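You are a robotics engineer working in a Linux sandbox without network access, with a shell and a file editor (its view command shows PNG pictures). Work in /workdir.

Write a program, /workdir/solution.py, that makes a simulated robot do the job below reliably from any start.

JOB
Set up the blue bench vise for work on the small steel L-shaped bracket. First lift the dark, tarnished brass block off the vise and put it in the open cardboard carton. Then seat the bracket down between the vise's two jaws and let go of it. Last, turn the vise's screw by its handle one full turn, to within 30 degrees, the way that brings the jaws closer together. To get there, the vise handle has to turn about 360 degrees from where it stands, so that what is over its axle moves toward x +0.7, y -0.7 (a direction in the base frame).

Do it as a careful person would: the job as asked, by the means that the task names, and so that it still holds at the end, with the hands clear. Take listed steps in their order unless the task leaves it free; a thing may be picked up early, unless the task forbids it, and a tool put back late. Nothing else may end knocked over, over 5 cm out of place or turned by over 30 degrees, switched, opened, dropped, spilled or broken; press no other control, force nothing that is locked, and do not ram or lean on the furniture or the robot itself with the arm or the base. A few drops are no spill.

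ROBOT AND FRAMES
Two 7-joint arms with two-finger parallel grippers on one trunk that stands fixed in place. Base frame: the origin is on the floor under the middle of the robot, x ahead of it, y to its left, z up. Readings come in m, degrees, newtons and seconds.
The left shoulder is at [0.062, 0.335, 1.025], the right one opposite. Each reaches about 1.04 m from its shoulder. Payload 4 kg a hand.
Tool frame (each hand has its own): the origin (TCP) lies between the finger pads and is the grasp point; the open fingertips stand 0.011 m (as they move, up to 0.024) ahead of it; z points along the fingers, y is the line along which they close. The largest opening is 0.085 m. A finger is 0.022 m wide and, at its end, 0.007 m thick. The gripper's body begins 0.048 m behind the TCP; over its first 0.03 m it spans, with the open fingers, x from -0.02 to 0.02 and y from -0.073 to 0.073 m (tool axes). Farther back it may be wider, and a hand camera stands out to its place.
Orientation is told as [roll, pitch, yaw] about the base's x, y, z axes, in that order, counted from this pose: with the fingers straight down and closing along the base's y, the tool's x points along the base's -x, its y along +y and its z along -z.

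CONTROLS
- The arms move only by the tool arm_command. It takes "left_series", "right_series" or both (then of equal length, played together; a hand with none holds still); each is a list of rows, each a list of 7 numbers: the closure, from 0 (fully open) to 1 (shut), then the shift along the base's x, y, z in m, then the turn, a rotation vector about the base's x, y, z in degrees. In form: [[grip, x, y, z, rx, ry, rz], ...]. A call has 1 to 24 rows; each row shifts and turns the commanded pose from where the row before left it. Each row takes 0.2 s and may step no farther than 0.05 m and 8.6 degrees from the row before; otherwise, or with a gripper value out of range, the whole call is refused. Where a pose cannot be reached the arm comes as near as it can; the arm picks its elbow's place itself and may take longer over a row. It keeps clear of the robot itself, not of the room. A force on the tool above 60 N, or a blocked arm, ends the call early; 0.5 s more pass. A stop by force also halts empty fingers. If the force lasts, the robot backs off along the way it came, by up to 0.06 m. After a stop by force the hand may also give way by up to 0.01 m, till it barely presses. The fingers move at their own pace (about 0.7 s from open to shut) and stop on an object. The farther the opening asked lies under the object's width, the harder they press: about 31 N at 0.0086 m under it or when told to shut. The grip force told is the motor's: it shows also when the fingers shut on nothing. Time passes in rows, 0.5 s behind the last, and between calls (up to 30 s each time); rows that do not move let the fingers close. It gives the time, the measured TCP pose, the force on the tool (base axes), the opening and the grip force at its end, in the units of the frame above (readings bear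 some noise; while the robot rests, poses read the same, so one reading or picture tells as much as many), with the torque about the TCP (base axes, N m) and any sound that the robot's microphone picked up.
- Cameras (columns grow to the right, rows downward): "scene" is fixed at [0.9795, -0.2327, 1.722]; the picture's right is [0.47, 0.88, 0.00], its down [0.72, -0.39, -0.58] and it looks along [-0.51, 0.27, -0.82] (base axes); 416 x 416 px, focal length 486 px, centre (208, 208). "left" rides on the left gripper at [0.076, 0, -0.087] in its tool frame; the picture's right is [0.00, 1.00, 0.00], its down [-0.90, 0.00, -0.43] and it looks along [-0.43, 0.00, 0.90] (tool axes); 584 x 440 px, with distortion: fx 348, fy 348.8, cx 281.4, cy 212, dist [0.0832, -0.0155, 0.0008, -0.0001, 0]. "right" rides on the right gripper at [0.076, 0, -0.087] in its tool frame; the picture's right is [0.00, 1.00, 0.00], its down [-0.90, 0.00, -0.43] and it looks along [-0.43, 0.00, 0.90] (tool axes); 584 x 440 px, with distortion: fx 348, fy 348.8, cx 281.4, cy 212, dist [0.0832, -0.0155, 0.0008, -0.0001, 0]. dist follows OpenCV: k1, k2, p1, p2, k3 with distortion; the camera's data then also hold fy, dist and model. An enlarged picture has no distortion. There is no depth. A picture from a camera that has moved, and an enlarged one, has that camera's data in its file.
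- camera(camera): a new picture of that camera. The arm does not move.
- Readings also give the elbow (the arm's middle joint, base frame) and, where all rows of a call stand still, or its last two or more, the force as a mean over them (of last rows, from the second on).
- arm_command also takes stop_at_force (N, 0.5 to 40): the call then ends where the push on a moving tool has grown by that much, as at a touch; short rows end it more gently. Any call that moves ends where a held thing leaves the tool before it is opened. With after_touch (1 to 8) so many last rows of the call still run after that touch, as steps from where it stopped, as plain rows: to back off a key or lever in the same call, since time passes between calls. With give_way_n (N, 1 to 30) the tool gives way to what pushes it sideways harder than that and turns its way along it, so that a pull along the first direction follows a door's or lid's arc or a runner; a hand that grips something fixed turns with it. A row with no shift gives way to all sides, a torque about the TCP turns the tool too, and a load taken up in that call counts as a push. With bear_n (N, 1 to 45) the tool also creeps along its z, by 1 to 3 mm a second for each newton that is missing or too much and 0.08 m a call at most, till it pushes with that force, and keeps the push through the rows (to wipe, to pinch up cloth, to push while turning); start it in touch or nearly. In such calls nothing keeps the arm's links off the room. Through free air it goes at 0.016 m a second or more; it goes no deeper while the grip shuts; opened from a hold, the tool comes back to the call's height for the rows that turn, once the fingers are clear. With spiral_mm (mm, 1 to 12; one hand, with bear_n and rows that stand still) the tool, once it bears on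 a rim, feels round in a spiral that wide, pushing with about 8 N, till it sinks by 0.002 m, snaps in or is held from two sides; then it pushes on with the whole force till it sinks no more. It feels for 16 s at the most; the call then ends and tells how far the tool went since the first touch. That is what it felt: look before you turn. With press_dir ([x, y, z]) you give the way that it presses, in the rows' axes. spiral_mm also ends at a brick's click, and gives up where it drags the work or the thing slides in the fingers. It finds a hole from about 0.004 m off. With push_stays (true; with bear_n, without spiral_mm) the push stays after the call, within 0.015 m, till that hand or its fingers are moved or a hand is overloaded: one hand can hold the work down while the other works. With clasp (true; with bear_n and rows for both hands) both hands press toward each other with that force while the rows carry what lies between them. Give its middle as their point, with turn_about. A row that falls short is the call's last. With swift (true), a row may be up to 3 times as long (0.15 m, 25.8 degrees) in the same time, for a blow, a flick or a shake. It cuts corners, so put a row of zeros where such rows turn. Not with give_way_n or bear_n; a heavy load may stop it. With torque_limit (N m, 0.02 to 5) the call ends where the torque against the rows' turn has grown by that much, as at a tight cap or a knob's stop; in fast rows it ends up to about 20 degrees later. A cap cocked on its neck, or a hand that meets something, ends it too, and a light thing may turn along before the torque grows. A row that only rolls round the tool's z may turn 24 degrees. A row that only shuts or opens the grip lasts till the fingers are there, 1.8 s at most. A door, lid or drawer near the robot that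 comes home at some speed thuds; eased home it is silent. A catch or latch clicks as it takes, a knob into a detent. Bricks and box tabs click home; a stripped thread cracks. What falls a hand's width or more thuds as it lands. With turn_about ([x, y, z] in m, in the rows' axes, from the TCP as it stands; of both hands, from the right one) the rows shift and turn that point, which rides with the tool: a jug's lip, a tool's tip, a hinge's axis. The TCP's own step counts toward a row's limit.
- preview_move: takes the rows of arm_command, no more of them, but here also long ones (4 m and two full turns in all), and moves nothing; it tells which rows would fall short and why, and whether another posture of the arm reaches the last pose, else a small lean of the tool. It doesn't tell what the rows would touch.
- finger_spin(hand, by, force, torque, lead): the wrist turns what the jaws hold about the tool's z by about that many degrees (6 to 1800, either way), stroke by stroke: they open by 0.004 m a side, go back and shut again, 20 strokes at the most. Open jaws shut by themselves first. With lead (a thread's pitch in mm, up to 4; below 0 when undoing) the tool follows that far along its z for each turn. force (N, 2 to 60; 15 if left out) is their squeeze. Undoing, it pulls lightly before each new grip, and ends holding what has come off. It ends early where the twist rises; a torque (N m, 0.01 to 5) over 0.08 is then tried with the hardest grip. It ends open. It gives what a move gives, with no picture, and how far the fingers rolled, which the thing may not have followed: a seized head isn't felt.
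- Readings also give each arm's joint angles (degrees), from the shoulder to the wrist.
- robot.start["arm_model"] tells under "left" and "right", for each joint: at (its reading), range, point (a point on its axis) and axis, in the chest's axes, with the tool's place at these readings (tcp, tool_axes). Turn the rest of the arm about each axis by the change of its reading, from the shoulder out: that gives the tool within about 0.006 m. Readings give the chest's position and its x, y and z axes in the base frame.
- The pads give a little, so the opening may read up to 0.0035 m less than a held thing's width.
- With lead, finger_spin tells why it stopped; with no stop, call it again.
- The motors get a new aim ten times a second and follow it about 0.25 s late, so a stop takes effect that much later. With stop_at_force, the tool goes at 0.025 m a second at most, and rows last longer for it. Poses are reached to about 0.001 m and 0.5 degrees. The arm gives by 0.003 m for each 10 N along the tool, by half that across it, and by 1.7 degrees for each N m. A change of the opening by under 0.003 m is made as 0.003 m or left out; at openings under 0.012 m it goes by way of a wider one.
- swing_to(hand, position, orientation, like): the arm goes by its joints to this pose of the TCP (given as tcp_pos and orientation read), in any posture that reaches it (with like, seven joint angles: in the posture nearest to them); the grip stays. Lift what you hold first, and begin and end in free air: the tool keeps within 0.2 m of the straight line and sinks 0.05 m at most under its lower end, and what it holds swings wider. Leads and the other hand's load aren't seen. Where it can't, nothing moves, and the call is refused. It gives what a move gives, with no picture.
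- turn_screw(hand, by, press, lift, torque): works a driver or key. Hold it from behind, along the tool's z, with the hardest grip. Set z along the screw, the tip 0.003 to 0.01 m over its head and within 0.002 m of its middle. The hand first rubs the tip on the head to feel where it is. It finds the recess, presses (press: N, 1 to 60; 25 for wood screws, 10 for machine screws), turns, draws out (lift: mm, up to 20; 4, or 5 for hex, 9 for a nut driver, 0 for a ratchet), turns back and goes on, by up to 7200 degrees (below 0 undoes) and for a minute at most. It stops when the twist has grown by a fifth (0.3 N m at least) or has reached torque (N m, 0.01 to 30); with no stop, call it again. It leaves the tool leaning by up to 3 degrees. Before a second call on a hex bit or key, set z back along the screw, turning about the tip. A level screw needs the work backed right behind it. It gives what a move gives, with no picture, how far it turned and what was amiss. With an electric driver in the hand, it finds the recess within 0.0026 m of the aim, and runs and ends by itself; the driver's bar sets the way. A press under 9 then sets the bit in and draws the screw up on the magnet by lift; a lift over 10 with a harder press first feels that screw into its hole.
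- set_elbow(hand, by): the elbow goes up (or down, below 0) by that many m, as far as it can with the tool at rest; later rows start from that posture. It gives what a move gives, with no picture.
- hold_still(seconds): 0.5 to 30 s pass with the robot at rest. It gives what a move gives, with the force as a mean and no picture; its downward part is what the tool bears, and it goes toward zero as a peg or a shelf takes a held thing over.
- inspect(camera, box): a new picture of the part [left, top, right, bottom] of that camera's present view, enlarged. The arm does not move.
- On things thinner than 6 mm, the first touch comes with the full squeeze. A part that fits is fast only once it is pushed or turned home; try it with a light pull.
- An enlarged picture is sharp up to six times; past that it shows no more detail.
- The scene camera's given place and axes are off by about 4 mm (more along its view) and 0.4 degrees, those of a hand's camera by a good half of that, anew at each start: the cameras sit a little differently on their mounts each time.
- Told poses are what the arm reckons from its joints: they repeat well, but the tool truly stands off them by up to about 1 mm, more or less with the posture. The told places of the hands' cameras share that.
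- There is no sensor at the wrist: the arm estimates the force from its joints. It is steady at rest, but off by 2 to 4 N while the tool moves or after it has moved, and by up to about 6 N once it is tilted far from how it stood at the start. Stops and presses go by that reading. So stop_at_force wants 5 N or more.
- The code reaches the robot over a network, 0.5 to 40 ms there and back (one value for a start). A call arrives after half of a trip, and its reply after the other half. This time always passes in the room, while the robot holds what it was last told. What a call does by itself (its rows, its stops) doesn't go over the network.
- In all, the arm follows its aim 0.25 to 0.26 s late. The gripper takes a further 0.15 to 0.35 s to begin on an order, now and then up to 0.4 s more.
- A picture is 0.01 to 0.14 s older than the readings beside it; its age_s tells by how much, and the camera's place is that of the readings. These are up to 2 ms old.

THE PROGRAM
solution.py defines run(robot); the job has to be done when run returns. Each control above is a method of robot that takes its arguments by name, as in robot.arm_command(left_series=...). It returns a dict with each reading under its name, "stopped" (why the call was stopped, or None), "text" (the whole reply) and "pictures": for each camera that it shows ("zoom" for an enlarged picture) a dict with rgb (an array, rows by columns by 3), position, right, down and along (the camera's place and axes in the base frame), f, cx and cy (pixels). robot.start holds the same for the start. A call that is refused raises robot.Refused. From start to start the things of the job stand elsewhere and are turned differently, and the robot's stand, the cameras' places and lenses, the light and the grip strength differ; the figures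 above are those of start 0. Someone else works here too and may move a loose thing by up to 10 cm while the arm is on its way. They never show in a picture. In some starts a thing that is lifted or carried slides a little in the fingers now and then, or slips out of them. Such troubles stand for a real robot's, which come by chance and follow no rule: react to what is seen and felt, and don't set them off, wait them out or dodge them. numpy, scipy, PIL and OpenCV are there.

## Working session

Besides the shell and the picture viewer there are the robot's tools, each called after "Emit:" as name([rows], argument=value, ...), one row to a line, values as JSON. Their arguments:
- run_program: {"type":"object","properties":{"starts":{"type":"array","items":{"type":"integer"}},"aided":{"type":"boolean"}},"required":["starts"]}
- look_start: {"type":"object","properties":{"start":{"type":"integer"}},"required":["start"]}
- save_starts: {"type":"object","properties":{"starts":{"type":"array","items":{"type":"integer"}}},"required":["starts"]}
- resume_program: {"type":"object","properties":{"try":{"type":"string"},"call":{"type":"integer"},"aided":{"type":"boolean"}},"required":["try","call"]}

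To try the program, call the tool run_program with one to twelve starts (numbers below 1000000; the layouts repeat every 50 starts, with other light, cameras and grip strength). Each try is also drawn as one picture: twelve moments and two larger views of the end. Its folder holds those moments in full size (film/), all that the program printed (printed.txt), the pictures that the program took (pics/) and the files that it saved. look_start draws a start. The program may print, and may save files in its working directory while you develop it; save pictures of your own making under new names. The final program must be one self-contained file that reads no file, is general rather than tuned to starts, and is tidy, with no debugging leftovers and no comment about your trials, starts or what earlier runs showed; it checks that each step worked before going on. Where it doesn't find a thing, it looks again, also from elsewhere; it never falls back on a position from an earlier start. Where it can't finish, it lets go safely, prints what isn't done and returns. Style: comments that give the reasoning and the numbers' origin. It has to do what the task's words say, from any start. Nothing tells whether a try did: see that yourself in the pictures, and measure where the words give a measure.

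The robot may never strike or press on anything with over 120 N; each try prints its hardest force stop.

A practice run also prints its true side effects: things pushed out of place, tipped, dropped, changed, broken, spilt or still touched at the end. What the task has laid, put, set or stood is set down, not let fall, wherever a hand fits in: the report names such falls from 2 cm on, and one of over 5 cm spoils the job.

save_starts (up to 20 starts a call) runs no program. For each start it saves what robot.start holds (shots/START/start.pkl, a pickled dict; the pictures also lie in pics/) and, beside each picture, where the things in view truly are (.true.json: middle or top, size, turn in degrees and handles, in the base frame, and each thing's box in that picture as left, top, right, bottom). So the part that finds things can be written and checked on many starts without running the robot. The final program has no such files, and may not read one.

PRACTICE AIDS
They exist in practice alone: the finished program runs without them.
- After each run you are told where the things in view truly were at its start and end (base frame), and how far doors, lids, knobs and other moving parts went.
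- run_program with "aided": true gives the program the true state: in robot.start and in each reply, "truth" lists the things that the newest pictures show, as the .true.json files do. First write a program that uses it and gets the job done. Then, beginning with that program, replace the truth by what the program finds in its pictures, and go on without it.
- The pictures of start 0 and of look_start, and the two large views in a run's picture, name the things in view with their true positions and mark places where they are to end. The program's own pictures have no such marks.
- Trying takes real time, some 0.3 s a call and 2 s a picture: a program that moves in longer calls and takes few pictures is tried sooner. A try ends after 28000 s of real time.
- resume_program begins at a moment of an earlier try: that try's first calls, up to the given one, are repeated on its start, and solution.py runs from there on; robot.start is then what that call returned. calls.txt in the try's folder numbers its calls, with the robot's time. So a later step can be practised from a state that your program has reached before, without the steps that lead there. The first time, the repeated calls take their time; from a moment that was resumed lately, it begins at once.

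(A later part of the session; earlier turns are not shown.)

Emit:
run_program(starts=[14,16,3,33], aided=true)

```text
start 14: the program ran to its end; ended at 317 s after 123 calls; force stops 0; side effects: none; picture: runs/010_start14/film.png
truly, at the start (base frame, m): tarnished brass manifold middle [0.665, -0.47, 1.014], turned 0.0 degrees; empty pump carton middle [0.708, -0.28, 0.925], turned -62.0 degrees; corner brace middle [0.755, -0.557, 0.902], turned 170.0 degrees; vise jaws top [0.665, -0.47, 0.961], turned -90.0 degrees; vise handle middle [0.569, -0.486, 0.923], turned to 0.0 degrees (shut 0.0, open 2880.0); vise jaw middle [0.631, -0.47, 0.963], slid to 0.0 (shut 0.0, open 0.04)
truly, at the end (base frame, m): tarnished brass manifold middle [0.709, -0.279, 0.908], turned 28.0 degrees; empty pump carton middle [0.708, -0.28, 0.925], turned -62.0 degrees; corner brace middle [0.668, -0.469, 0.973], turned 90.0 degrees; vise jaws top [0.665, -0.47, 0.961], turned -90.0 degrees; vise handle middle [0.569, -0.486, 0.924], turned to 354.6 degrees (shut 0.0, open 2880.0)
truly, parts that move: vise handle turns from 0 (shut) to 2880 (open) degrees: 0 at the start, 0 to 354.6 on the way, 354.6 at the end; vise jaw slides from 0 (shut) to 40 (open) mm: 0 at the start, 0 to 4.9 on the way, 4.9 at the end
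Trying again: the bracket slipped out of the fingers.
  !!WRONG bracket right #62 12 mm 135 deg
Trying again: the bracket lies otherwise than it seemed.
  !!MISSED bracket right #65
  !!WRONG bracket right #73 16 mm 4 deg
Trying again: the bracket lies otherwise than it seemed.
  !!MISSED bracket right #76
Done: the block is in the carton, the bracket in the vise, and the screw turned.
END real 1142s cpu 145s calls 123 pictures 42 robot 317.1s elbow 1.20 force 19

start 16: the program ran to its end; ended at 309 s after 135 calls; force stops 0; side effects: none; picture: runs/010_start16/film.png
truly, at the start (base frame, m): tarnished brass manifold middle [0.803, -0.074, 1.014], turned 45.0 degrees; empty pump carton middle [0.528, 0.25, 0.925], turned -134.0 degrees; corner brace middle [0.482, 0.308, 0.902], turned 114.0 degrees; vise jaws top [0.803, -0.074, 0.961], turned -45.0 degrees; vise handle middle [0.746, -0.153, 0.923], turned to 0.0 degrees (shut 0.0, open 2880.0); hand vacuum power button middle [0.449, 0.506, 1.042], slid to -0.0 (shut 0.0, open 0.002)
truly, at the end (base frame, m): tarnished brass manifold middle [0.52, 0.244, 0.908], turned 47.0 degrees; empty pump carton middle [0.528, 0.25, 0.925], turned -134.0 degrees; corner brace middle [0.801, -0.073, 0.973], turned -137.0 degrees; vise jaws top [0.803, -0.074, 0.961], turned -45.0 degrees; vise handle middle [0.746, -0.153, 0.924], turned to 357.4 degrees (shut 0.0, open 2880.0)
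truly, parts that move: vise handle turns from 0 (shut) to 2880 (open) degrees: 0 at the start, 0 to 357.4 on the way, 357.4 at the end; hand vacuum power button slides from 0 (shut) to 2 (open) mm: -0 at the start, -0 to -0 on the way, -0 at the end; vise jaw slides from 0 (shut) to 40 (open) mm: 0 at the start, 0 to 5 on the way, 5 at the end; cartridge fuse drawer slides from 0 (shut) to 110 (open) mm: -0 at the start, -0 to -0 on the way, -0 at the end
  !!MISSED bracket right #20
Trying again: the fingers did not get hold of the knob.
Done: the block is in the carton, the bracket in the vise, and the screw turned.
END real 1081s cpu 83s calls 135 pictures 35 robot 309.1s elbow 1.26 force 13

start 3: the program ran to its end; ended at 235 s after 106 calls; force stops 0; side effects: none; picture: runs/010_start3/film.png
truly, at the start (base frame, m): tarnished brass manifold middle [0.62, 0.515, 1.014], turned 90.0 degrees; empty pump carton middle [0.206, 0.536, 0.925], turned 32.0 degrees; corner brace middle [0.429, 0.57, 0.902], turned -24.0 degrees; vise jaws top [0.62, 0.515, 0.961], turned 0.0 degrees; vise handle middle [0.636, 0.419, 0.923], turned to 0.0 degrees (shut 0.0, open 2880.0); vise jaw middle [0.62, 0.481, 0.963], slid to 0.0 (shut 0.0, open 0.04); pipe wrench middle [0.28, 0.735, 0.905], turned 0.0 degrees
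truly, at the end (base frame, m): tarnished brass manifold middle [0.209, 0.541, 0.908], turned -59.0 degrees; empty pump carton middle [0.206, 0.536, 0.925], turned 32.0 degrees; corner brace middle [0.621, 0.515, 0.973], turned 88.0 degrees; vise jaws top [0.62, 0.515, 0.961], turned 0.0 degrees; vise handle middle [0.636, 0.419, 0.923], turned to 360.1 degrees (shut 0.0, open 2880.0); pipe wrench middle [0.28, 0.735, 0.905], turned 0.0 degrees; o-ring drawer middle [0.249, 0.97, 1.124], slid to 0.0 (shut 0.0, open 0.11); spring clamp drawer middle [0.35, 0.97, 1.124], slid to 0.0 (shut 0.0, open 0.11); hose washer drawer middle [0.148, 0.97, 1.124], slid to 0.0 (shut 0.0, open 0.11); compression nut drawer middle [0.249, 0.97, 1.054], slid to 0.0 (shut 0.0, open 0.11); brass elbow drawer middle [0.35, 0.97, 1.054], slid to 0.0 (shut 0.0, open 0.11); ferrule drawer middle [0.148, 0.97, 1.054], slid to 0.0 (shut 0.0, open 0.11); vise jaw middle [0.62, 0.486, 0.963], slid to 0.005 (shut 0.0, open 0.04)
truly, parts that move: vise handle turns from 0 (shut) to 2880 (open) degrees: 0 at the start, 0 to 360.1 on the way, 360.1 at the end; vise jaw slides from 0 (shut) to 40 (open) mm: 0 at the start, 0 to 5 on the way, 5 at the end; o-ring drawer slides from 0 (shut) to 110 (open) mm: 0 at the start, 0 to 0 on the way, 0 at the end; spring clamp drawer slides from 0 (shut) to 110 (open) mm: 0 at the start, 0 to 0 on the way, 0 at the end; hose washer drawer slides from 0 (shut) to 110 (open) mm: 0 at the start, 0 to 0 on the way, 0 at the end; compression nut drawer slides from 0 (shut) to 110 (open) mm: 0 at the start, 0 to 0 on the way, 0 at the end; brass elbow drawer slides from 0 (shut) to 110 (open) mm: 0 at the start, 0 to 0 on the way, 0 at the end; ferrule drawer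 slides from 0 (shut) to 110 (open) mm: 0 at the start, 0 to 0 on the way, 0 at the end
  !!WRONG bracket left #15 6 mm 86 deg
  !!MISSED block left #41
Trying again: the fingers did not close on the bracket as planned.
Done: the block is in the carton, the bracket in the vise, and the screw turned.
END real 838s cpu 67s calls 106 pictures 29 robot 234.9s elbow 1.07 force 15

start 33: the program ran to its end; ended at 208 s after 100 calls; force stops 0; side effects: none; picture: runs/010_start33/film.png
truly, at the start (base frame, m): tarnished brass manifold middle [0.565, -0.62, 1.014], turned 0.0 degrees; empty pump carton middle [0.581, -0.327, 0.925], turned 51.0 degrees; corner brace middle [0.757, -0.615, 0.902], turned -168.0 degrees; vise handle middle [0.469, -0.636, 0.923], turned to 0.0 degrees (shut 0.0, open 2880.0); hand vacuum power button middle [0.725, 0.041, 1.042], slid to -0.0 (shut 0.0, open 0.002); hand vacuum middle [0.725, 0.121, 0.966], turned -90.0 degrees; vise jaw middle [0.531, -0.62, 0.963], slid to 0.0 (shut 0.0, open 0.04)
truly, at the end (base frame, m): tarnished brass manifold middle [0.58, -0.328, 0.908], turned -39.0 degrees; empty pump carton middle [0.581, -0.327, 0.925], turned 51.0 degrees; corner brace middle [0.564, -0.621, 0.973], turned -180.0 degrees; vise jaws top [0.565, -0.62, 0.961], turned -90.0 degrees; vise handle middle [0.469, -0.636, 0.923], turned to 359.3 degrees (shut 0.0, open 2880.0); vise jaw middle [0.536, -0.62, 0.963], slid to 0.005 (shut 0.0, open 0.04)
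truly, parts that move: vise handle turns from 0 (shut) to 2880 (open) degrees: 0 at the start, 0 to 359.3 on the way, 359.3 at the end; hand vacuum power button slides from 0 (shut) to 2 (open) mm: -0 at the start, -0 to -0 on the way, -0 at the end; vise jaw slides from 0 (shut) to 40 (open) mm: 0 at the start, 0 to 5 on the way, 5 at the end; rack wheel drawer slides from 0 (shut) to 110 (open) mm: 0 at the start, 0 to 0 on the way, 0 at the end; tine cap drawer slides from 0 (shut) to 110 (open) mm: 0 at the start, 0 to 0 on the way, 0 at the end
Trying again: the bracket slipped out of the fingers.
Done: the block is in the carton, the bracket in the vise, and the screw turned.
END real 754s cpu 62s calls 100 pictures 28 robot 207.9s elbow 1.25 force 16
```

```bash
cd /workdir; cut -c1-210 runs/010_start14/debug.txt | sed -n '45,150p'
```

```text
   #43 r n17 g0.00  t90.9 p[ 719.7 -564.8 1060. ] w85.0 F[-0.4 -0.5 -0.1] q[-32  50 -31  34  16  84  30] e1.30  
  search bracket in #44 right 1.8s 0.88 err [ 0.6  2.  -0.2] [0. 0. 0.] tilt0 up [0. 0. 1.]
  search bracket in #45 right zoom 1.2s 0.97 err [ 0.7  1.8 -0.2] [0.  0.  0.1] tilt0 up [0. 0. 1.]
  plan 5s [] r w2 c2.1 lean16@107 tilt7 deep14 | r w2 c0.1 lean10@84 tilt5 deep14 |
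   #47 r n13 g0.00  t102.7 p[ 754.5 -566.8  984.2] w85.0 F[-0.4 -1.   0.4] q[-29  58 -25  29  12  81  10] e1.25  
  search bracket in #48 right 1.4s 0.76 err [ 0.7  1.8 -0.2] [ 0.   0.  -0.8] tilt0 up [0. 0. 1.]
  search bracket in #49 right zoom 1.1s 0.94 err [ 0.4  1.5 -0.2] [ 0.   0.  -0.6] tilt0 up [0. 0. 1.]
   #50 r n1 g0.76  t107.0 p[ 754.1 -567.   983.7] w19.5 F[ 0.1 -0.5 -0.2] q[-29  58 -25  29  12  81   9] e1.25  
   #51 r n1 g0.76  t107.7 p[ 752.8 -565.6  984.1] w19.5 F[ 0.  -1.  -0.3] q[-28  58 -24  29  12  82   9] e1.25  
   #52 r n13 g0.76 S7 t110.8 p[ 753.  -568.1  922.7] w19.5 F[ 0.3 -0.1  2.2] q[-31  59 -27  40  14  70   8] e1.25  
  advance short 1.6
   #53 r n1 g1.00  t112.0 p[ 753.1 -567.9  922.4] w2.0 F[ 0.1 -0.1  2.3] q[-31  59 -27  40  14  70   8] e1.25  
   #54 r n6 g1.00 S20 t113.9 p[ 752.5 -567.6  961.2] w0.0 F[0.1 0.  0.8] q[-30  58 -27  34  13  76   8] e1.25 stopped in row 4 (right hand): the held thing left the tool; the commanded pose is now the 
Trying again: the bracket slipped out of the fingers.
   #55 r n4 g1.00 S20 t115.7 p[ 752.4 -567.5  990.9] w0.0 F[-0.4 -0.4  0.2] q[-29  58 -26  29  13  82   9] e1.25  
   #56 r n1 g0.00  t117.2 p[ 752.5 -567.4  990.9] w84.6 F[-0.4 -0.4  0.5] q[-29  58 -26  29  13  82   9] e1.25  
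  search bracket in #57 right 1.2s 0.63 err [ 0.5  2.2 -0.2] [ 0.   0.  -0.9] tilt0 up [0. 0. 1.]
  search bracket in #58 right zoom 1.0s 0.89 err [ 0.7  2.  -0.2] [ 0.   0.  -0.9] tilt0 up [0. 0. 1.]
  plan 6s [] r w14 c3.7 lean10@104 tilt9 deep14 | r w14 c0.2 lean1@47 tilt5 deep14 |
  plan 6s ['source'] r w2 c0.1 lean13@60 tilt0 deep14 | r w2 c0.1 lean10@91 tilt3 deep14 |
  plan 7s ['afterwards'] r w14 c3.6 lean10@98 tilt9 deep13 | r w14 c1.3 lean14@80 tilt13 deep13 |
   #60 r n22 g0.00  t142.5 p[ 751.9 -551.   983.2] w84.6 F[-1.5 -1.3  1.2] q[-21  64  -6  13   0  95 -79] e1.21  
  search bracket in #61 right 1.3s 0.56 err [ 2.6 13.6 -0.2] [ 0.   0.  -0.2] tilt0 up [0. 0. 1.]
  search bracket in #62 right zoom 1.0s 0.69 err [ -0.4  -3.7 -11.3] [-133.1   22.3   -0.5] tilt0 up [ 0.  -0.7 -0.7]
  !!WRONG bracket right #62 12 mm 135 deg
Trying again: the bracket lies otherwise than it seemed.
  search bracket in #63 right 1.3s 0.57 err [ -0.4  -3.5 -11.3] [-133.4   20.7    0.2] tilt0 up [ 0.  -0.7 -0.7]
  search bracket in #64 right zoom 1.1s 0.65 err [ 2.3 16.1 -0.2] [0.  0.  3.8] tilt0 up [0. 0. 1.]
  search bracket in #65 right zoom 0.8s 0.23 err [-68.8   7.9  -0.2] [ 0.   0.  32.5] tilt0 up [0. 0. 1.]
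  !!MISSED bracket right #65
   #67 r n23 g0.00  t154.6 p[ 731.4 -518.6 1058.2] w84.6 F[-1.2 -0.5 -0.1] q[-14  48 -13  34  22  85 -50] e1.31  
  search bracket in #68 right 2.1s 0.79 err [ 0.7  1.5 -0.2] [ 0.   0.  -0.9] tilt0 up [0. 0. 1.]
  search bracket in #69 right zoom 1.2s 0.88 err [ 0.9  1.4 -0.2] [ 0.   0.  -0.9] tilt0 up [0. 0. 1.]
  plan 6s [] r w14 c3.7 lean10@103 tilt9 deep14 | r w14 c0.2 lean1@62 tilt5 deep14 |
  plan 7s ['source'] r w2 c0.1 lean8@32 tilt0 deep14 | r w2 c0.0 lean6@83 tilt2 deep14 |
  plan 9s ['afterwards'] r w2 c5.2 lean15@114 tilt9 deep5 | r w2 c0.1 lean12@29 tilt1 deep5 |
   #71 r n15 g0.00  t183.7 p[ 751.8 -551.8  984.6] w84.6 F[0.1 0.1 1.6] q[-21  64  -9  13   3  95 -79] e1.21  
  search bracket in #72 right 1.6s 0.58 err [ 0.2 14.  -0.2] [ 0.   0.  10.5] tilt0 up [0. 0. 1.]
  search bracket in #73 right zoom 1.3s 0.69 err [ 2.5 16.1 -0.2] [0.  0.  3.6] tilt0 up [0. 0. 1.]
  !!WRONG bracket right #73 16 mm 4 deg
Trying again: the bracket lies otherwise than it seemed.
  search bracket in #74 right 1.7s 0.53 err [ -0.2  -3.7 -11.3] [-133.3   21.5   -0.2] tilt0 up [ 0.  -0.7 -0.7]
  search bracket in #75 right zoom 1.3s 0.60 err [ 0.6 13.4 -0.2] [0.  0.  8.9] tilt0 up [0. 0. 1.]
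  search bracket in #76 right zoom 1.2s 0.21 err [-63.6  -3.4 -11.3] [-134.7  -19.5   16.7] tilt0 up [ 0.  -0.7 -0.7]
  !!MISSED bracket right #76
   #78 r n23 g0.00  t197.4 p[ 733.5 -505.2 1060.3] w84.6 F[ 1.  -0.6  0.8] q[-14  48 -16  35  25  85 -50] e1.31  
  search bracket in #79 right 2.6s 0.73 err [ 1.   1.4 -0.2] [ 0.   0.  -0.7] tilt0 up [0. 0. 1.]
  search bracket in #80 right zoom 1.4s 0.90 err [ 1.   1.2 -0.2] [ 0.   0.  -0.4] tilt0 up [0. 0. 1.]
  plan 7s [] r w14 c3.8 lean10@103 tilt9 deep14 | r w14 c0.1 lean1@55 tilt3 deep14 |
  plan 7s ['source'] r w2 c0.1 lean7@30 tilt0 deep14 | r w2 c0.0 lean5@88 tilt2 deep14 |
  plan 9s ['afterwards'] r w2 c5.3 lean15@113 tilt8 deep5 | r w2 c0.3 lean12@39 tilt2 deep5 |
   #82 r n24 g0.00  t230.0 p[ 707.4 -538.6 1042.7] w85.0 F[-0.6 -1.6  2.2] q[-29  55 -43  28  31  94  92] e1.27  
   #83 r n3 g0.00  t231.1 p[ 750.3 -551.2  982.9] w85.0 F[ 0.6 -0.5  1.7] q[-24  65 -40  14  33  96  97] e1.21  
  search bracket in #84 right 1.4s 0.88 err [-0.5  1.9 -0.2] [0.  0.  0.4] tilt0 up [0. 0. 1.]
  search bracket in #85 right zoom 1.4s 0.94 err [-0.3  1.8 -0.2] [ 0.   0.  -0.2] tilt0 up [0. 0. 1.]
   #86 r n1 g0.62  t235.8 p[ 750.3 -552.2  982.7] w32.4 F[ 0.8  0.4 -0.3] q[-24  65 -40  14  33  96  97] e1.21  
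   #87 r n1 g0.62  t236.6 p[ 750.4 -550.8  982.6] w32.4 F[ 0.8 -0.5 -0.4] q[-24  65 -40  14  33  95  96] e1.21  
   #88 r n12 g0.62 S7 t239.5 p[ 755.  -549.1  922.4] w32.4 F[-0.6 -1.4  1.5] q[-28  66 -44  27  35  85  92] e1.20  
  advance short 0.8
   #89 r n1 g1.00  t240.7 p[ 755.3 -549.4  923.5] w14.0 F[ 0.1 -0.9  1.3] q[-28  66 -44  27  35  85  92] e1.20  
   #90 r n7 g1.00 S20 t243.6 p[ 749.5 -551.   982.9] w14.0 F[0.2 0.4 0.1] q[-24  65 -43  15  35  95  96] e1.21  
  picked w14.0
   #92 r n23 g1.00  t249.0 p[ 663.3 -468.9 1054.3] w14.0 F[-1.1 -1.9  1.9] q[-21  49 -31  34  24 100   4] e1.30  
  in hand bracket err [ 1.7 -0.1  7.4] [-0.3  9.  -0.6] tilt15 up [ 0.  -0.2  1. ] moved [-0.  -0.   1.5] [ 0. -6. -0.]
  search vise in #93 right 1.9s 0.76 err [ 0.5  1.8 -1.9] [ 0.   0.  -0.2] tiltNone up [0. 0. 1.]
  confirm vise True 0.74 err [ 0.7  1.6 -0.2] [ 0.   0.  -0.5] tiltNone up [0. 0. 1.]
  placing 1s r w14 c0.4 lean2@90 tilt8 deep13 detour 0.03
   #94 r n1 g1.00  t252.7 p[ 661.2 -467.8 1057.7] w14.0 F[ 0.9 -0.7  0.6] q[-22  48 -32  37  23  98   3] e1.31  
   #95 r n11 g1.00 S7 t255.4 p[ 662.2 -469.8 1003. ] w14.0 F[ 0.  -0.2  2. ] q[-25  48 -34  47  24  88   1] e1.31  
  advance short 1.4
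   #96 r n14 g1.00 S7 t257.7 p[ 662.  -468.8  997.6] w14.0 F[-1.1  0.2  0.7] q[-25  48 -34  48  24  87   0] e1.31 stopped in row 9 (right hand): the force on the tool changed by as much as was asked; the  
  advance short 15.5
   #97 r n1 g0.74  t259.1 p[ 662.1 -468.8  997.5] w21.8 F[-0.9  0.3  0.4] q[-25  48 -34  48  24  87   1] e1.31  
   #98 r n7 g0.74 S20 t262.0 p[ 662.5 -468.7 1057.2] w21.8 F[0.3 0.3 1.2] q[-23  48 -33  36  24  98   4] e1.31  
   #99 r n1 g0.00  t263.9 p[ 662.5 -468.7 1057.1] w85.0 F[0.2 0.1 1.2] q[-23  48 -33  36  24  98   4] e1.31  
  search bracket in #100 right 2.2s 0.60 err [-7.8  1.3 -0.2] [  1.9 -90.    1.9] tilt0 up [0. 0. 1.]
  search bracket in #101 right zoom 1.3s 0.88 err [-0.8  1.5 -0.2] [0.  0.  0.1] tilt0 up [0. 0. 1.]
  search vise in #100 right 1.8s 0.76 err [ 0.9  1.3 -0.2] [ 0.   0.  -0.4] tiltNone up [0. 0. 1.]
  confirm vise True 0.76 err [ 0.7  1.4 -0.2] [ 0.   0.  -0.5] tiltNone up [0. 0. 1.]
   #103 r n17 g0.00  t273.9 p[ 462.1 -450.4 1053.3] w85.0 F[-0.6 -0.2  0. ] q[-38  -3 -21 117   1  36 -79] e1.44  
  crank 0.64 0s lean 34 at 0.4 true 0.0
  cranking left c32.7 z [ 4.9  6.4 -5.9]
  cranking right c4.1 z [-0.7  5.7 -8.2]
   #106 r n16 g0.00  t278.2 p[ 495.6 -528.   975.6] w85.0 F[-1.1 -2.2  1. ] q[-67  17 -33 116 -34  27  63] e1.43  
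   #107 r n1 g0.53  t279.6 p[ 495.6 -527.7  975.5] w40.2 F[-0.1 -2.4 -0.3] q[-66  17 -32 116 -33  28  62] e1.43  
   #108 r n13 g0.53 S7 t282.7 p[ 530.7 -522.2  926.2] w40.2 F[-0.3 -1.5 -1. ] q[-60  26 -32 116 -34  16  62] e1.41  
  advance short 0.7
   #109 r n1 g1.00  t284.0 p[ 530.6 -525.   926. ] w15.6 F[-0.5 -4.7  0.8] q[-61  26 -32 116 -33  16  62] e1.41  
   #110 r n12 g1.00 S35 t287.0 p[ 530.4 -503.4  876.6] w15.2 F[ -2.1 -16.7  -0.7] q[-62  34 -40 122 -34   3  65] e1.38  
   #111 r n12 g1.00 S35 t290.2 p[ 530.8 -432.8  881.5] w15.6 F[-7.7 -7.1  0.4] q[-52  29 -38 126 -38  -2  59] e1.39  
   #112 r n12 g1.00 S35 t293.1 p[ 533.2 -414.8  924.8] w15.6 F[-9.3 -9.9 -3.5] q[-44  20 -30 125 -40   7  55] e1.42  
   #113 r n12 g1.00 S35 t296.2 p[ 534.1 -436.1  967.2] w15.2 F[ -6.8  -5.4 -17.1] q[-39  14 -19 119 -35  20  50] e1.43  
   #114 r n12 g1.00 S35 t299.4 p[ 534.4 -489.6  982.4] w15.2 F[-10.3   4.4  -0.9] q[-45  15 -16 115 -39  27  61] e1.43  
   #115 r n12 g1.00 S35 t302.7 p[ 536.9 -524.8  931.6] w15.6 F[-9.8  3.5  7.4] q[-54  24 -23 116 -46  19  74] e1.41  
   #116 r n1 g0.53  t304.3 p[ 536.8 -524.8  931.4] w40.2 F[-0.6  0.3  1. ] q[-54  24 -24 116 -46  19  75] e1.41  
   #117 r n7 g0.53 S20 t307.2 p[ 504.2 -532.3  977.6] w40.2 F[ 0.2 -1.7 -1.3] q[-55  15 -19 116 -42  28  70] e1.43  
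   #118 r n1 g0.00  t308.6 p[ 504.3 -532.   976.6] w85.0 F[-1.1 -2.1 -1.3] q[-55  15 -19 116 -42  28  70] e1.43  
   #120 r n16 g0.00  t312.9 p[ 461.  -452.9 1053.9] w85.0 F[-0.6 -1.9  0.2] q[-42  -3 -23 116  -4  36 -78] e1.44  
  crank 0.60 0s lean 36 at 355.1 true 354.6
Done: the block is in the carton, the bracket in the vise, and the screw turned.
   #123 r n16 g0.00  t317.1 p[ 272.3 -587.8 1225.8] w85.0 F[ 0.7 -1.1  0.9] q[-51   4   0  69   0 106   1] e1.44  
END real 1142s cpu 145s calls 123 pictures 42 robot 317.1s elbow 1.20 force 19
```

View /workdir/runs/010_start14/film.png

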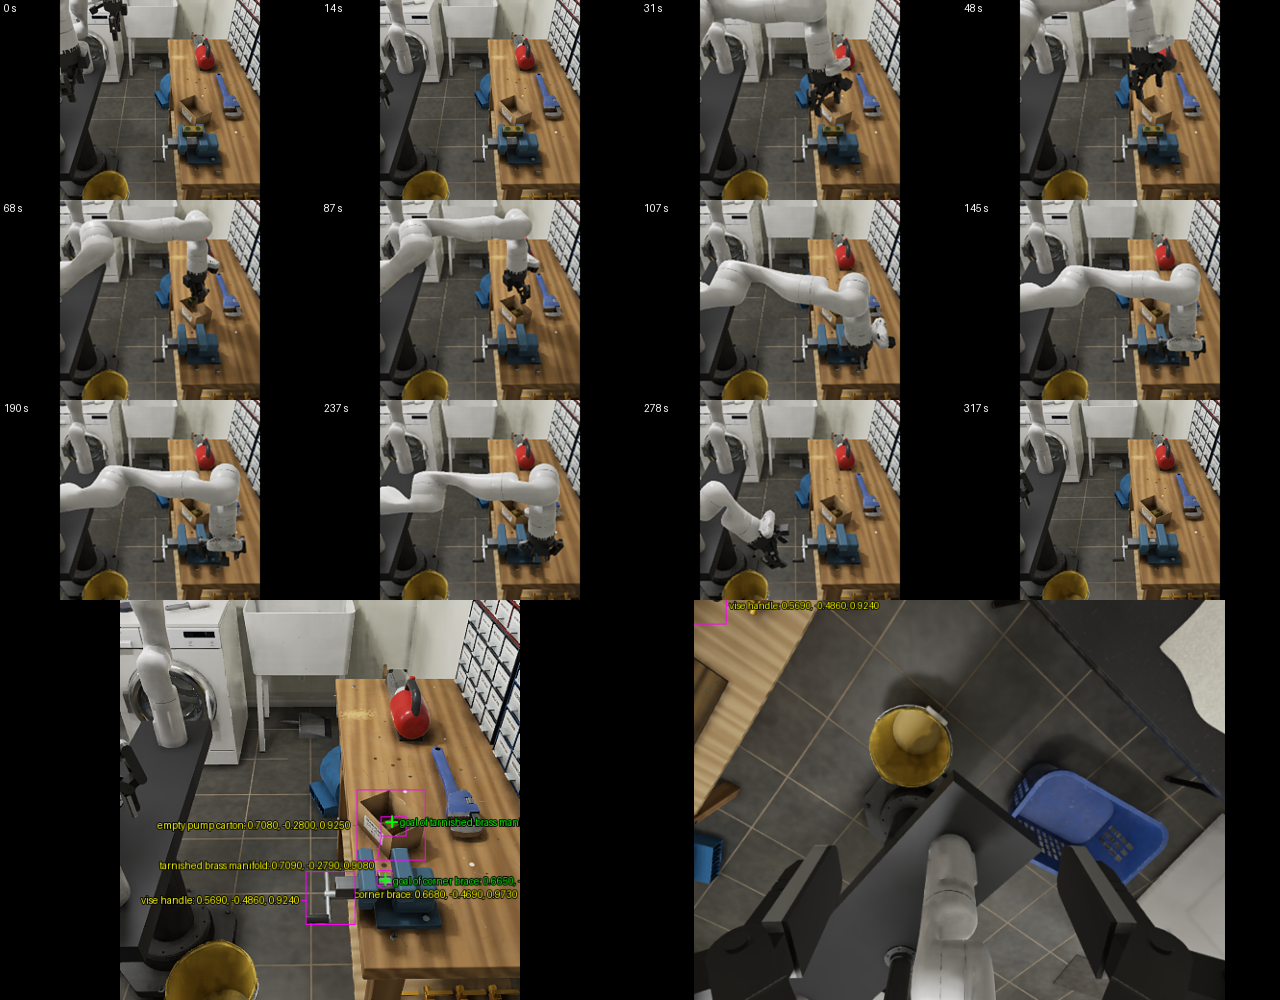

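```bash
cd /workdir; cut -c1-200 runs/010_start33/debug.txt | sed -n '/search bracket in #4/,/Done/p' | head -48; echo ======; cut -c1-200 runs/010_start16/debug.txt | sed -n '/crank 0/,$p' | head -30; ls runs/010_start14/pics | grep png | tr '\n' ' '
```

```text
  search bracket in #44 right 2.4s 0.66 err [ 0.2 -2.1  0.2] [ 0.   0.  -1.1] tilt0 up [0. 0. 1.]
  search bracket in #45 right zoom 1.0s 0.90 err [ 0.2 -1.8  0.2] [0.  0.  0.2] tilt0 up [0. 0. 1.]
  plan 5s [] r w2 c0.3 lean22@100 tilt1 deep12 | r w2 c0.2 lean15@90 tilt7 deep12 |
   #47 r n11 g0.00  t100.3 p[ 754.2 -628.7  984.8] w85.1 F[-0.4 -0.4  1. ] q[-33  57 -16  32   0  74  38] e1.26  
  search bracket in #48 right 1.3s 0.74 err [ 0.9 -1.2  0.2] [0.  0.  0.2] tilt0 up [0. 0. 1.]
  search bracket in #49 right zoom 1.1s 0.95 err [ 1.1 -1.2  0.2] [0.  0.  0.5] tilt0 up [0. 0. 1.]
   #50 r n1 g0.76  t104.7 p[ 754.3 -628.6  984.9] w20.1 F[-0.7 -0.3  1.1] q[-33  57 -16  32   0  74  38] e1.26  
   #51 r n1 g0.76  t105.6 p[ 756.  -628.5  984. ] w20.1 F[-0.7 -0.5  1.1] q[-32  57 -15  30   0  76  38] e1.25  
   #52 r n12 g0.76 S7 t108.5 p[ 756.1 -628.4  926.4] w20.1 F[-0.4 -1.5  2.4] q[-33  58 -16  40   0  66  40] e1.25  
  advance short 1.3
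   #53 r n1 g1.00  t109.8 p[ 755.9 -628.9  927.6] w2.0 F[-1.1 -1.   1.5] q[-34  58 -16  40   0  65  40] e1.25  
   #54 r n7 g1.00 S20 t111.5 p[ 755.9 -628.8  960.7] w0.0 F[-1.1 -1.3 -0.5] q[-33  57 -15  35   0  71  39] e1.25 stopped in row 5 (right hand): the held thing left the tool; the commanded pose is now 
Trying again: the bracket slipped out of the fingers.
   #55 r n4 g1.00 S20 t113.2 p[ 756.3 -628.8  990.2] w0.0 F[-0.7 -0.4 -1.1] q[-32  57 -15  29   0  76  38] e1.25  
   #56 r n1 g0.00  t115.0 p[ 756.3 -628.7  990.2] w85.1 F[-0.8 -0.5 -0.8] q[-32  57 -15  29   0  76  38] e1.25  
  search bracket in #57 right 1.2s 0.73 err [ 0.7 -1.2  0.2] [0.  0.  0.2] tilt0 up [0. 0. 1.]
  search bracket in #58 right zoom 1.0s 0.95 err [ 0.7 -1.3  0.2] [0.  0.  0.4] tilt0 up [0. 0. 1.]
  plan 5s [] r w2 c0.3 lean22@100 tilt1 deep12 | r w2 c0.3 lean15@89 tilt7 deep12 |
   #60 r n5 g0.00  t124.0 p[ 756.2 -630.5  985.4] w85.1 F[-0.2 -0.7  0.9] q[-33  57 -15  31   0  75  38] e1.25  
  search bracket in #61 right 1.1s 0.74 err [ 0.5 -1.3  0.2] [ 0.   0.  -0.4] tilt0 up [0. 0. 1.]
  search bracket in #62 right zoom 0.9s 0.96 err [ 0.5 -1.3  0.2] [ 0.   0.  -0.4] tilt0 up [0. 0. 1.]
   #63 r n1 g0.76  t127.7 p[ 756.3 -630.5  985.5] w19.5 F[-0.3 -0.7  0.8] q[-33  57 -15  31   0  75  38] e1.25  
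   #64 r n1 g0.76  t128.4 p[ 756.7 -631.2  985.7] w19.5 F[-0.1 -0.6  0.9] q[-33  57 -15  31   0  74  38] e1.25  
   #65 r n13 g0.76 S7 t131.5 p[ 757.3 -631.   924.1] w19.5 F[-0.8 -1.6  0.2] q[-34  58 -15  41   0  64  39] e1.25  
  advance short 1.3
   #66 r n1 g1.00  t132.8 p[ 757.3 -631.   924.1] w2.0 F[-0.7 -2.   0.4] q[-34  58 -15  41   0  64  39] e1.25  
   #67 r n6 g1.00 S20 t135.7 p[ 756.7 -631.   984.1] w2.0 F[-0.1 -1.3 -1.1] q[-33  57 -15  31  -1  74  38] e1.25  
  picked w2.0
   #69 r n13 g1.00  t139.0 p[ 561.9 -632.6 1058.4] w2.0 F[-2.2 -1.1 -0.3] q[-43  30 -12  68  -2  70  33] e1.39  
  in hand bracket err [ 1.7 -0.2  2.9] [-0.3  6.5 -0.1] tilt6 up [-0.1 -0.   1. ] moved [0. 0. 0.] [0. 0. 0.]
  search vise in #70 right 1.5s 0.70 err [ 1.4 -1.4 -0.1] [ 0.  0. -0.] tiltNone up [0. 0. 1.]
  confirm vise True 0.70 err [ 1.3 -1.4  0.2] [ 0.   0.  -0.1] tiltNone up [0. 0. 1.]
  placing 1s r w2 c0.3 lean15@89 tilt7 deep12 detour 0.01
   #71 r n1 g1.00  t142.1 p[ 564.5 -632.8 1056.9] w2.0 F[-1.  -1.1  0.4] q[-42  30 -12  66  -2  71  33] e1.39  
   #72 r n11 g1.00 S7 t144.8 p[ 563.5 -632.6 1002.6] w2.0 F[-0.5 -0.7  1.6] q[-43  31 -12  75  -2  61  34] e1.38  
  advance short 1.0
   #73 r n14 g1.00 S7 t146.8 p[ 563.3 -632.7  999.1] w2.0 F[-1.5 -1.9  2.6] q[-43  32 -12  75  -2  60  34] e1.38 stopped in row 8 (right hand): the force on the tool changed by as much as was asked; t
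  advance short 16.6
   #74 r n1 g0.84  t147.9 p[ 563.3 -632.7  999. ] w13.9 F[-0.9 -1.7  1.8] q[-43  32 -12  75  -2  60  34] e1.38  
   #75 r n6 g0.84 S20 t150.8 p[ 562.9 -632.5 1059.6] w13.9 F[-0.1 -0.9 -1.5] q[-42  30 -12  67  -2  70  33] e1.39  
   #76 r n1 g0.00  t152.6 p[ 562.9 -632.7 1058.9] w85.1 F[ 0.  -1.4 -1.3] q[-42  30 -12  67  -2  70  33] e1.39  
  search bracket in #77 right 2.4s 0.70 err [ 0.5 -1.6  0.2] [ 0.   0.  -0.5] tilt0 up [0. 0. 1.]
  search bracket in #78 right zoom 1.5s 0.97 err [ 0.8 -1.7  0.2] [ 0.   0.  -0.1] tilt0 up [0. 0. 1.]
  search vise in #77 right 2.0s 0.73 err [ 1.4 -1.4  0.6] [ 0.   0.  -0.1] tiltNone up [0. 0. 1.]
  confirm vise True 0.73 err [ 1.3 -1.4  0.2] [ 0.   0.  -0.1] tiltNone up [0. 0. 1.]
   #80 r n21 g0.00  t163.7 p[ 379.8 -602.7 1057.4] w85.1 F[ 0.6 -1.2  1.1] q[-36   1  11 109 -11  49 -80] e1.45  
  crank 0.64 0s lean 39 at 0.3 true 0.0
  cranking left c139.3 z [ 4.1  7.7 -4.9]
======
  crank 0.71 0s lean 37 at 180.0 true 0.0
  cranking left c44.2 z [ 4.1  7.1 -5.8]
  cranking right c29.0 z [ 0.   5.7 -8.2]
   #106 r n19 g0.00  t245.2 p[ 644.6 -153.1  974.9] w85.2 F[-2.6  0.6 -2.8] q[-13  31 -29  94 -11  30  44] e1.39  
   #107 r n1 g0.53  t246.8 p[ 644.7 -153.2  975.1] w39.9 F[-2.6  0.6 -2.7] q[-13  31 -29  94 -11  30  44] e1.39  
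   #108 r n13 g0.53 S7 t249.9 p[ 669.2 -128.5  925.6] w39.9 F[-2.1  1.  -3.1] q[ -8  38 -27  92  -9  24  44] e1.36  
  advance short 0.4
   #109 r n1 g1.00  t251.2 p[ 669.2 -128.6  925.6] w0.0 F[-2.1  0.9 -3.1] q[ -8  38 -27  92  -9  24  44] e1.36  
   #110 r n1 g0.53  t252.6 p[ 669.1 -128.5  925.6] w39.9 F[-2.1  0.9 -3.1] q[ -8  38 -27  92  -9  24  44] e1.36  
   #111 r n7 g0.53 S20 t255.5 p[ 645.6 -152.9  974.8] w39.9 F[-0.4  2.5 -3.3] q[-13  32 -30  93 -11  30  45] e1.38  
   #112 r n1 g0.00  t257.0 p[ 645.4 -152.8  974.2] w85.2 F[-0.1  2.2 -3.2] q[-13  32 -30  94 -11  30  45] e1.38  
Trying again: the fingers did not get hold of the knob.
   #114 r n19 g0.00  t261.8 p[ 650.  -195.3 1050.7] w85.2 F[-0.2  1.8 -1.4] q[ 21  23  16  84 -14  48 -75] e1.41  
  crank 0.80 0s lean 37 at 0.0 true 0.0
  cranking left c13.8 z [ 4.9  6.4 -5.9]
  cranking right c4.0 z [ 0.   5.7 -8.2]
   #117 r n19 g0.00  t266.7 p[ 722.1 -233.1  974.7] w85.2 F[-1.6  1.9 -3.6] q[-18  40 -27  77 -11  41  53] e1.35  
   #118 r n1 g0.53  t268.0 p[ 722.1 -233.   974.9] w39.9 F[-1.6  1.9 -3.6] q[-18  40 -27  77 -11  41  53] e1.35  
   #119 r n13 g0.53 S7 t271.2 p[ 745.2 -206.7  925.2] w39.9 F[-1.2  1.5 -1.4] q[-14  46 -26  76 -10  36  52] e1.32  
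  advance short 1.0
   #120 r n1 g1.00  t272.5 p[ 746.7 -208.   925.6] w15.6 F[ 0.3  0.4 -2.3] q[-14  46 -26  76 -10  36  52] e1.32  
   #121 r n12 g1.00 S35 t275.4 p[ 732.5 -193.6  877. ] w15.3 F[12.9 -3.3 -1.4] q[-14  48 -26  82 -10  28  53] e1.31  
   #122 r n12 g1.00 S35 t278.7 p[ 682.7 -144.6  877. ] w15.3 F[ 1.1 -1.6 -1.7] q[ -9  43 -26  92 -11  20  49] e1.33  
   #123 r n12 g1.00 S35 t281.6 p[ 668.4 -130.4  920.5] w15.6 F[ 1.6 -2.6 -2.8] q[ -7  38 -25  92 -12  25  45] e1.36  
   #124 r n12 g1.00 S35 t284.8 p[ 681.8 -143.6  970.2] w15.6 F[-8.9 -0.3 -8.6] q[ -8  36 -25  85 -11  34  44] e1.37  
   #125 r n12 g1.00 S35 t288.0 p[ 729.2 -185.9  979.2] w15.9 F[-13.   -2.3   0.3] q[-12  40 -24  76 -10  40  48] e1.35  
   #126 r n12 g1.00 S35 t291.2 p[ 750.3 -203.9  928.7] w15.6 F[-12.7  -2.8   3.2] q[-13  46 -25  75 -10  36  52] e1.32  
   #127 r n1 g0.53  t292.9 p[ 750.2 -203.9  928.7] w40.5 F[-0.2  1.4 -1.9] q[-13  46 -25  75 -10  36  52] e1.32  
   #128 r n7 g0.53 S20 t295.8 p[ 730.9 -226.4  976.4] w40.5 F[-0.5  1.5 -3.9] q[-17  41 -27  76 -11  40  53] e1.35  
   #129 r n1 g0.00  t297.4 p[ 730.9 -226.4  976.3] w85.2 F[-0.5  1.6 -4. ] q[-17  41 -27  76 -11  40  53] e1.35  
000_left.png 000_right.png 000_scene.png 008_scene.png 009_zoom.png 010_scene.png 011_zoom.png 015_right.png 016_right.png 017_right.png 018_zoom.png 023_right.png 027_right.png 028_zoom.png 032_right.png 042_right.png 052_right.png 053_zoom.png 057_right.png 058_zoom.png 063_right.png 064_zoom.png 074_right.png 075_zoom.png 079_right.png 080_zoom.png 081_right.png 083_zoom.png 084_zoom.png 088_right.png 089_zoom.png 093_right.png 094_zoom.png 095_right.png 096_zoom.png 097_zoom.png 101_right.png 102_zoom.png 108_right.png 109_zoom.png 118_right.png 127_right.png 128_zoom.png 131_right.png 151_right.png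 
```

```bash
cd /workdir; cut -c1-200 runs/010_start3/debug.txt | head -90
```

```text
   #2 l n21 g0.00  t5.2 p[ 271.7  589.  1225. ] w85.3 F[ 2.6 -1.5 -1.8] q[-104   14  -72   67   13  108  -13] e1.44  
   #4 r n24 g0.00  t10.7 p[ 265.7 -381.3 1223.7] w85.3 F[-0.7  0.7  1.5] q[ 14 -13  19  84   4 108  27] e1.44  
   #5 r n13 g0.00  t13.8 p[ 273.3 -587.1 1223.7] w85.3 F[ 0.5 -0.9  1.1] q[-12   4  43  70  -3 107   5] e1.44  
  search vise in #6 scene 1.5s 0.55 err [-6.9  5.  -7.5] [ 0.   0.  -0.4] tiltNone up [0. 0. 1.]
  search vise in #7 scene zoom 1.2s 0.57 err [-6.8  4.3 -6.3] [ 0.   0.  -0.4] tiltNone up [0. 0. 1.]
  search carton in #8 scene 2.1s 0.67 err [-11.2   8.9  -6.3] [ 0.  0. -2.] tilt0 up [0. 0. 1.]
  search carton in #9 scene zoom 1.3s 0.64 err [-11.5   7.9  -6.3] [ 0.   0.  -0.8] tilt0 up [0. 0. 1.]
   #11 l n18 g0.00  t24.9 p[ 588.3  505.9 1109.1] w85.3 F[-1.1 -0.5 -0.1] q[-44  32 -57  67  40  82 -51] e1.38  
  search vise in #12 left 1.6s 0.67 err [ 0.9 -1.4 -0.3] [ 0.   0.  -0.2] tiltNone up [0. 0. 1.]
  search block in #13 left 1.0s 0.87 err [ 0.9 -1.6 -0.3] [0.  0.  0.5] tilt0 up [0. 0. 1.]
  search bracket in #14 left 2.2s 0.55 err [-4.7  4.5 -0.3] [  0.   0. -86.] tilt0 up [0. 0. 1.]
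  search bracket in #15 left zoom 1.1s 0.65 err [-2.9  5.7 -0.3] [  0.    0.  -86.1] tilt0 up [0. 0. 1.]
  !!WRONG bracket left #15 6 mm 86 deg
   #17 l n21 g0.00  t37.4 p[ 169.5  524.1 1079.8] w85.3 F[ 2.2  0.1 -2. ] q[-92 -24 -10 120 -16  72  43] e1.41  
  search carton in #18 left 1.6s 0.72 err [ 0.9 -2.2 -0.3] [ 0.   0.  -0.7] tilt0 up [0. 0. 1.]
   #20 l n22 g0.00  t45.0 p[ 596.2  490.2 1177.2] w85.3 F[1.8 0.2 2.2] q[-38  33 -58  52  42  95 -48] e1.38  
  search block in #21 left 1.0s 0.84 err [ 1.  -1.5 -0.3] [0. 0. 0.] tilt0 up [0. 0. 1.]
  search block in #22 left zoom 0.8s 0.95 err [ 0.9 -1.1 -0.3] [ 0.   0.  -0.3] tilt0 up [0. 0. 1.]
  plan 4s [] l w28 c0.1 lean14@91 tilt0 deep16 | l w28 c0.3 lean14@-59 tilt0 deep16 |
   #24 l n21 g0.00  t56.3 p[ 621.5  507.7 1097.7] w85.3 F[ 3.2 -0.2 -2.2] q[-30  49 -68  43  62 109  83] e1.30  
  search block in #25 left 0.9s 0.90 err [-0.7 -0.9 -0.3] [ 0.   0.  -0.1] tilt0 up [0. 0. 1.]
   #26 l n1 g0.46  t58.7 p[ 621.5  507.7 1097.8] w46.4 F[ 3.3 -0.2 -2.3] q[-30  49 -68  43  62 109  83] e1.30  
   #27 l n1 g0.46  t59.4 p[ 619.3  507.3 1096.8] w46.4 F[ 1.6  0.8 -0.2] q[-31  49 -69  44  62 109  83] e1.30  
   #28 l n12 g0.46 S7 t62.4 p[ 619.9  507.3 1038.3] w46.4 F[ 0.9  0.2 -0.7] q[-34  51 -68  55  60 101  77] e1.29  
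  advance short 1.0
   #29 l n1 g1.00  t64.2 p[ 619.9  507.2 1038.4] w28.1 F[ 1.4 -0.2 -0.6] q[-34  51 -68  55  60 101  77] e1.29  
   #30 l n7 g1.00 S20 t67.1 p[ 619.8  507.3 1098.4] w28.1 F[ 0.6 -1.5 -5.1] q[-30  49 -68  43  62 109  83] e1.30  
  picked w28.1
   #32 l n24 g1.00  t72.6 p[ 283.3  535.8 1055.3] w28.1 F[ 2.7 -0.4 -3. ] q[-97   3 -46 104  -7  76 -30] e1.45  
   #33 l n7 g1.00  t74.6 p[ 206.6  542.2 1020.4] w28.1 F[-0.5  0.7 -2.2] q[-103    2  -35  111  -10   75  -50] e1.44  
  in hand block err [ 0.1 -1.3 -1. ] [0.  0.  0.2] tilt1 up [0. 0. 1.] moved [-1.5  0.   3. ] [-0. -0.  0.]
  search carton in #34 left 1.6s 0.52 err [-0.  -0.2 -0.3] [0.  0.  0.6] tilt0 up [0. 0. 1.]
  confirm carton True 0.50 err [-0.2  1.  -0.3] [ 0.   0.  -0.7] tilt0 up [0. 0. 1.]
  placing 1s l w28 c0.3 lean14@-59 tilt0 deep13 detour 0.03
   #35 l n1 g1.00  t77.6 p[ 205.1  546.9 1023. ] w28.1 F[ 2.7 -0.4 -5.3] q[-102    3  -35  110   -9   76  -51] e1.45  
   #36 l n17 g1.00 S7 t81.5 p[205.  546.  943.2] w28.1 F[ 2.4  0.  -3.3] q[-104   11  -40  120   -5   59  -54] e1.44  
  advance short 0.9
   #37 l n17 g1.00 S7 t83.9 p[205.1 546.9 933.8] w28.1 F[ 0.2  1.3 -3.3] q[-103   12  -39  121   -4   57  -55] e1.44 stopped in row 9 (left hand): the force on the tool changed by as much as was asked
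  advance short 15.4
   #38 l n1 g0.58  t85.0 p[205.1 546.9 933.9] w35.6 F[ 0.3  1.3 -0.8] q[-103   12  -39  121   -4   57  -55] e1.44  
   #39 l n10 g0.58 S20 t89.2 p[ 204.8  546.7 1024.2] w35.6 F[ 2.1  0.4 -1.7] q[-105    3  -37  110   -9   76  -51] e1.45  
   #40 l n1 g0.00  t90.7 p[ 204.8  546.7 1024. ] w84.8 F[ 2.2  0.4 -1.7] q[-105    3  -37  110   -9   76  -51] e1.45  
  search block in #41 left 0.8s 0.51 err [ 0.6 -0.8 -1.3] [0.  0.  1.8] tilt0 up [0. 0. 1.]
  !!MISSED block left #41
   #43 l n9 g0.00  t94.5 p[ 217.4  510.5 1071.7] w84.8 F[-0.4 -0.7 -1.4] q[-101  -24  -43  115   -5   72  -45] e1.41  
  search block in #44 left 0.7s 0.77 err [ 0.2 -1.4 -4.3] [ 0.   0.  -0.5] tilt0 up [0. 0. 1.]
  search block in #45 left zoom 0.8s 0.93 err [ 0.7 -0.5 -1.3] [0.  0.  0.3] tilt0 up [0. 0. 1.]
  search carton in #44 left 1.4s 0.77 err [ 0.5 -1.1 -0.3] [ 0.   0.  -0.4] tilt0 up [0. 0. 1.]
  confirm carton True 0.76 err [ 0.4 -1.3 -0.3] [ 0.   0.  -0.7] tilt0 up [0. 0. 1.]
   #47 l n13 g0.00  t101.3 p[ 430.1  540.7 1062.3] w84.8 F[-0.2 -1.1 -1.3] q[-151  -25 -106   91  -13   70  -49] e1.40  
  search bracket in #48 left 2.0s 0.65 err [ 0.5 -0.8 -0.3] [ 0.   0.  -0.4] tilt0 up [0. 0. 1.]
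  search bracket in #49 left zoom 1.0s 0.80 err [ 0.5 -0.5 -0.3] [ 0.   0.  -0.8] tilt0 up [0. 0. 1.]
  plan 5s [] l w2 c0.0 lean1@155 tilt0 deep15 | l w2 c0.0 lean1@-92 tilt0 deep15 |
   #51 l n19 g0.00  t114.2 p[434.2 580.4 982.1] w84.8 F[ 1.8 -0.3 -0.1] q[-175  -37 -110   89  -35   79   93] e1.35  
  search bracket in #52 left 2.2s 0.83 err [-0.5 -1.9 -0.3] [0.  0.  0.1] tilt0 up [0. 0. 1.]
  search bracket in #53 left zoom 1.1s 0.98 err [-0.3 -2.  -0.3] [0.  0.  0.3] tilt0 up [0. 0. 1.]
   #54 l n1 g0.76  t119.5 p[434.2 580.  982.1] w20.0 F[ 1.9 -0.2  0.2] q[-175  -37 -110   89  -35   79   93] e1.36  
   #55 l n1 g0.76  t120.2 p[433.3 578.5 981.7] w20.0 F[ 2.4  0.7 -1.1] q[-175  -37 -110   89  -35   79   92] e1.36  
   #56 l n13 g0.76 S7 t123.4 p[433.1 578.6 921.5] w20.0 F[ 0.3 -1.9  2.9] q[-175  -43 -110   95  -41   72   97] e1.33  
  advance short 0.4
   #57 l n1 g1.00  t124.7 p[433.1 578.6 921.5] w0.0 F[ 0.4 -1.9  2.9] q[-175  -43 -110   95  -41   72   97] e1.33  
   #58 l n1 g0.76  t125.8 p[433.1 578.6 921.5] w20.0 F[ 0.4 -1.9  2.9] q[-175  -43 -110   95  -41   72   97] e1.33  
   #59 l n7 g0.76 S20 t128.8 p[434.6 579.6 981.9] w20.0 F[ 0.5  0.4 -2.9] q[-174  -39 -107   89  -37   80   95] e1.35  
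Trying again: the fingers did not close on the bracket as planned.
   #60 l n1 g0.00  t130.3 p[434.7 579.5 982.1] w85.3 F[ 0.4  0.3 -3. ] q[-174  -39 -107   89  -37   80   95] e1.35  
  search bracket in #61 left 1.9s 0.75 err [-1.6 -1.4 -0.3] [ 0.   0.  -0.5] tilt0 up [0. 0. 1.]
  search bracket in #62 left zoom 1.1s 0.97 err [-1.5 -1.5 -0.3] [0.  0.  0.2] tilt0 up [0. 0. 1.]
  plan 5s [] l w2 c0.0 lean0@-6 tilt0 deep15 | l w2 c0.0 lean0@92 tilt0 deep15 |
   #64 l n8 g0.00  t140.7 p[350.7 577.1 981.1] w85.3 F[2.1 1.5 0. ] q[-171  -34  -98  101  -35   76   88] e1.37  
  search bracket in #65 left 1.4s 0.71 err [-0.7 -1.8 -0.3] [0.  0.  0.9] tilt0 up [0. 0. 1.]
  search bracket in #66 left zoom 1.2s 0.96 err [-0.3 -1.8 -0.3] [0.  0.  0.2] tilt0 up [0. 0. 1.]
   #67 l n1 g0.76  t145.2 p[350.8 577.2 981.1] w20.5 F[2.2 1.5 0. ] q[-171  -34  -98  101  -35   76   88] e1.37  
   #68 l n1 g0.76  t145.9 p[353.1 576.7 982.1] w20.5 F[ 0.2 -0.5 -1.9] q[-170  -34  -98  102  -35   76   89] e1.37  
   #69 l n13 g0.76 S7 t149.0 p[351.4 577.4 920.4] w20.5 F[-0.9 -0.4 -1.8] q[-174  -38 -103  108  -41   68   94] e1.35  
  advance short 1.6
   #70 l n1 g1.00  t150.3 p[351.4 577.3 920.3] w1.9 F[-0.5 -1.4 -0.3] q[-174  -38 -103  108  -41   68   93] e1.35  
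   #71 l n6 g1.00 S20 t153.3 p[350.9 576.9 981.1] w1.9 F[-1.1  0.3 -1.9] q[-170  -34  -98  102  -35   76   88] e1.37  
  picked w1.9
   preview: ['row 15 (row 15: joint 1 at its end (1 is at the shoulder); short by 0.017 m and 6.0 degrees; another posture of the arm reaches the last pose)']
   #74 l n19 g1.00  t157.9 p[ 607.6  512.8 1052.3] w1.9 F[ 0.7  0.  -1.4] q[-175  -56  -90   49  -63  111  -39] e1.25  
  in hand bracket err [-0.8 -0.4  2.5] [-0.  -0.2  0.4] tilt0 up [0. 0. 1.] moved [0. 0. 0.] [0. 0. 0.]
  search vise in #75 left 2.1s 0.81 err [ 1.2 -0.5 -1.2] [ 0.  0. -0.] tiltNone up [0. 0. 1.]
  confirm vise True 0.82 err [ 1.1 -0.2 -0.3] [ 0.   0.  -0.2] tiltNone up [0. 0. 1.]
  placing 1s l w2 c0.0 lean0@55 tilt0 deep15 detour 0.01
   #76 l n1 g1.00  t161.6 p[ 609.   512.5 1052.3] w1.9 F[ 0.7 -1.1 -2.6] q[-176  -56  -91   48  -63  111  -40] e1.25  
   #77 l n11 g1.00 S7 t164.3 p[609.  514.3 998.4] w1.9 F[ 2.6 -1.6  0.8] q[-172  -60  -91   58  -64  104  -35] e1.23  
  advance short 0.5
   #78 l n14 g1.00 S7 t166.3 p[609.4 515.  995.3] w1.9 F[ 1.7 -0.8  0.6] q[-172  -60  -91   58  -64  104  -35] e1.23 stopped in row 7 (left hand): the force on the tool changed by as much as was asked
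  advance short 17.7
   #79 l n1 g0.84  t167.5 p[609.3 515.1 995.2] w14.0 F[ 1.6 -0.5  0.1] q[-172  -60  -91   58  -64  104  -35] e1.23  
```

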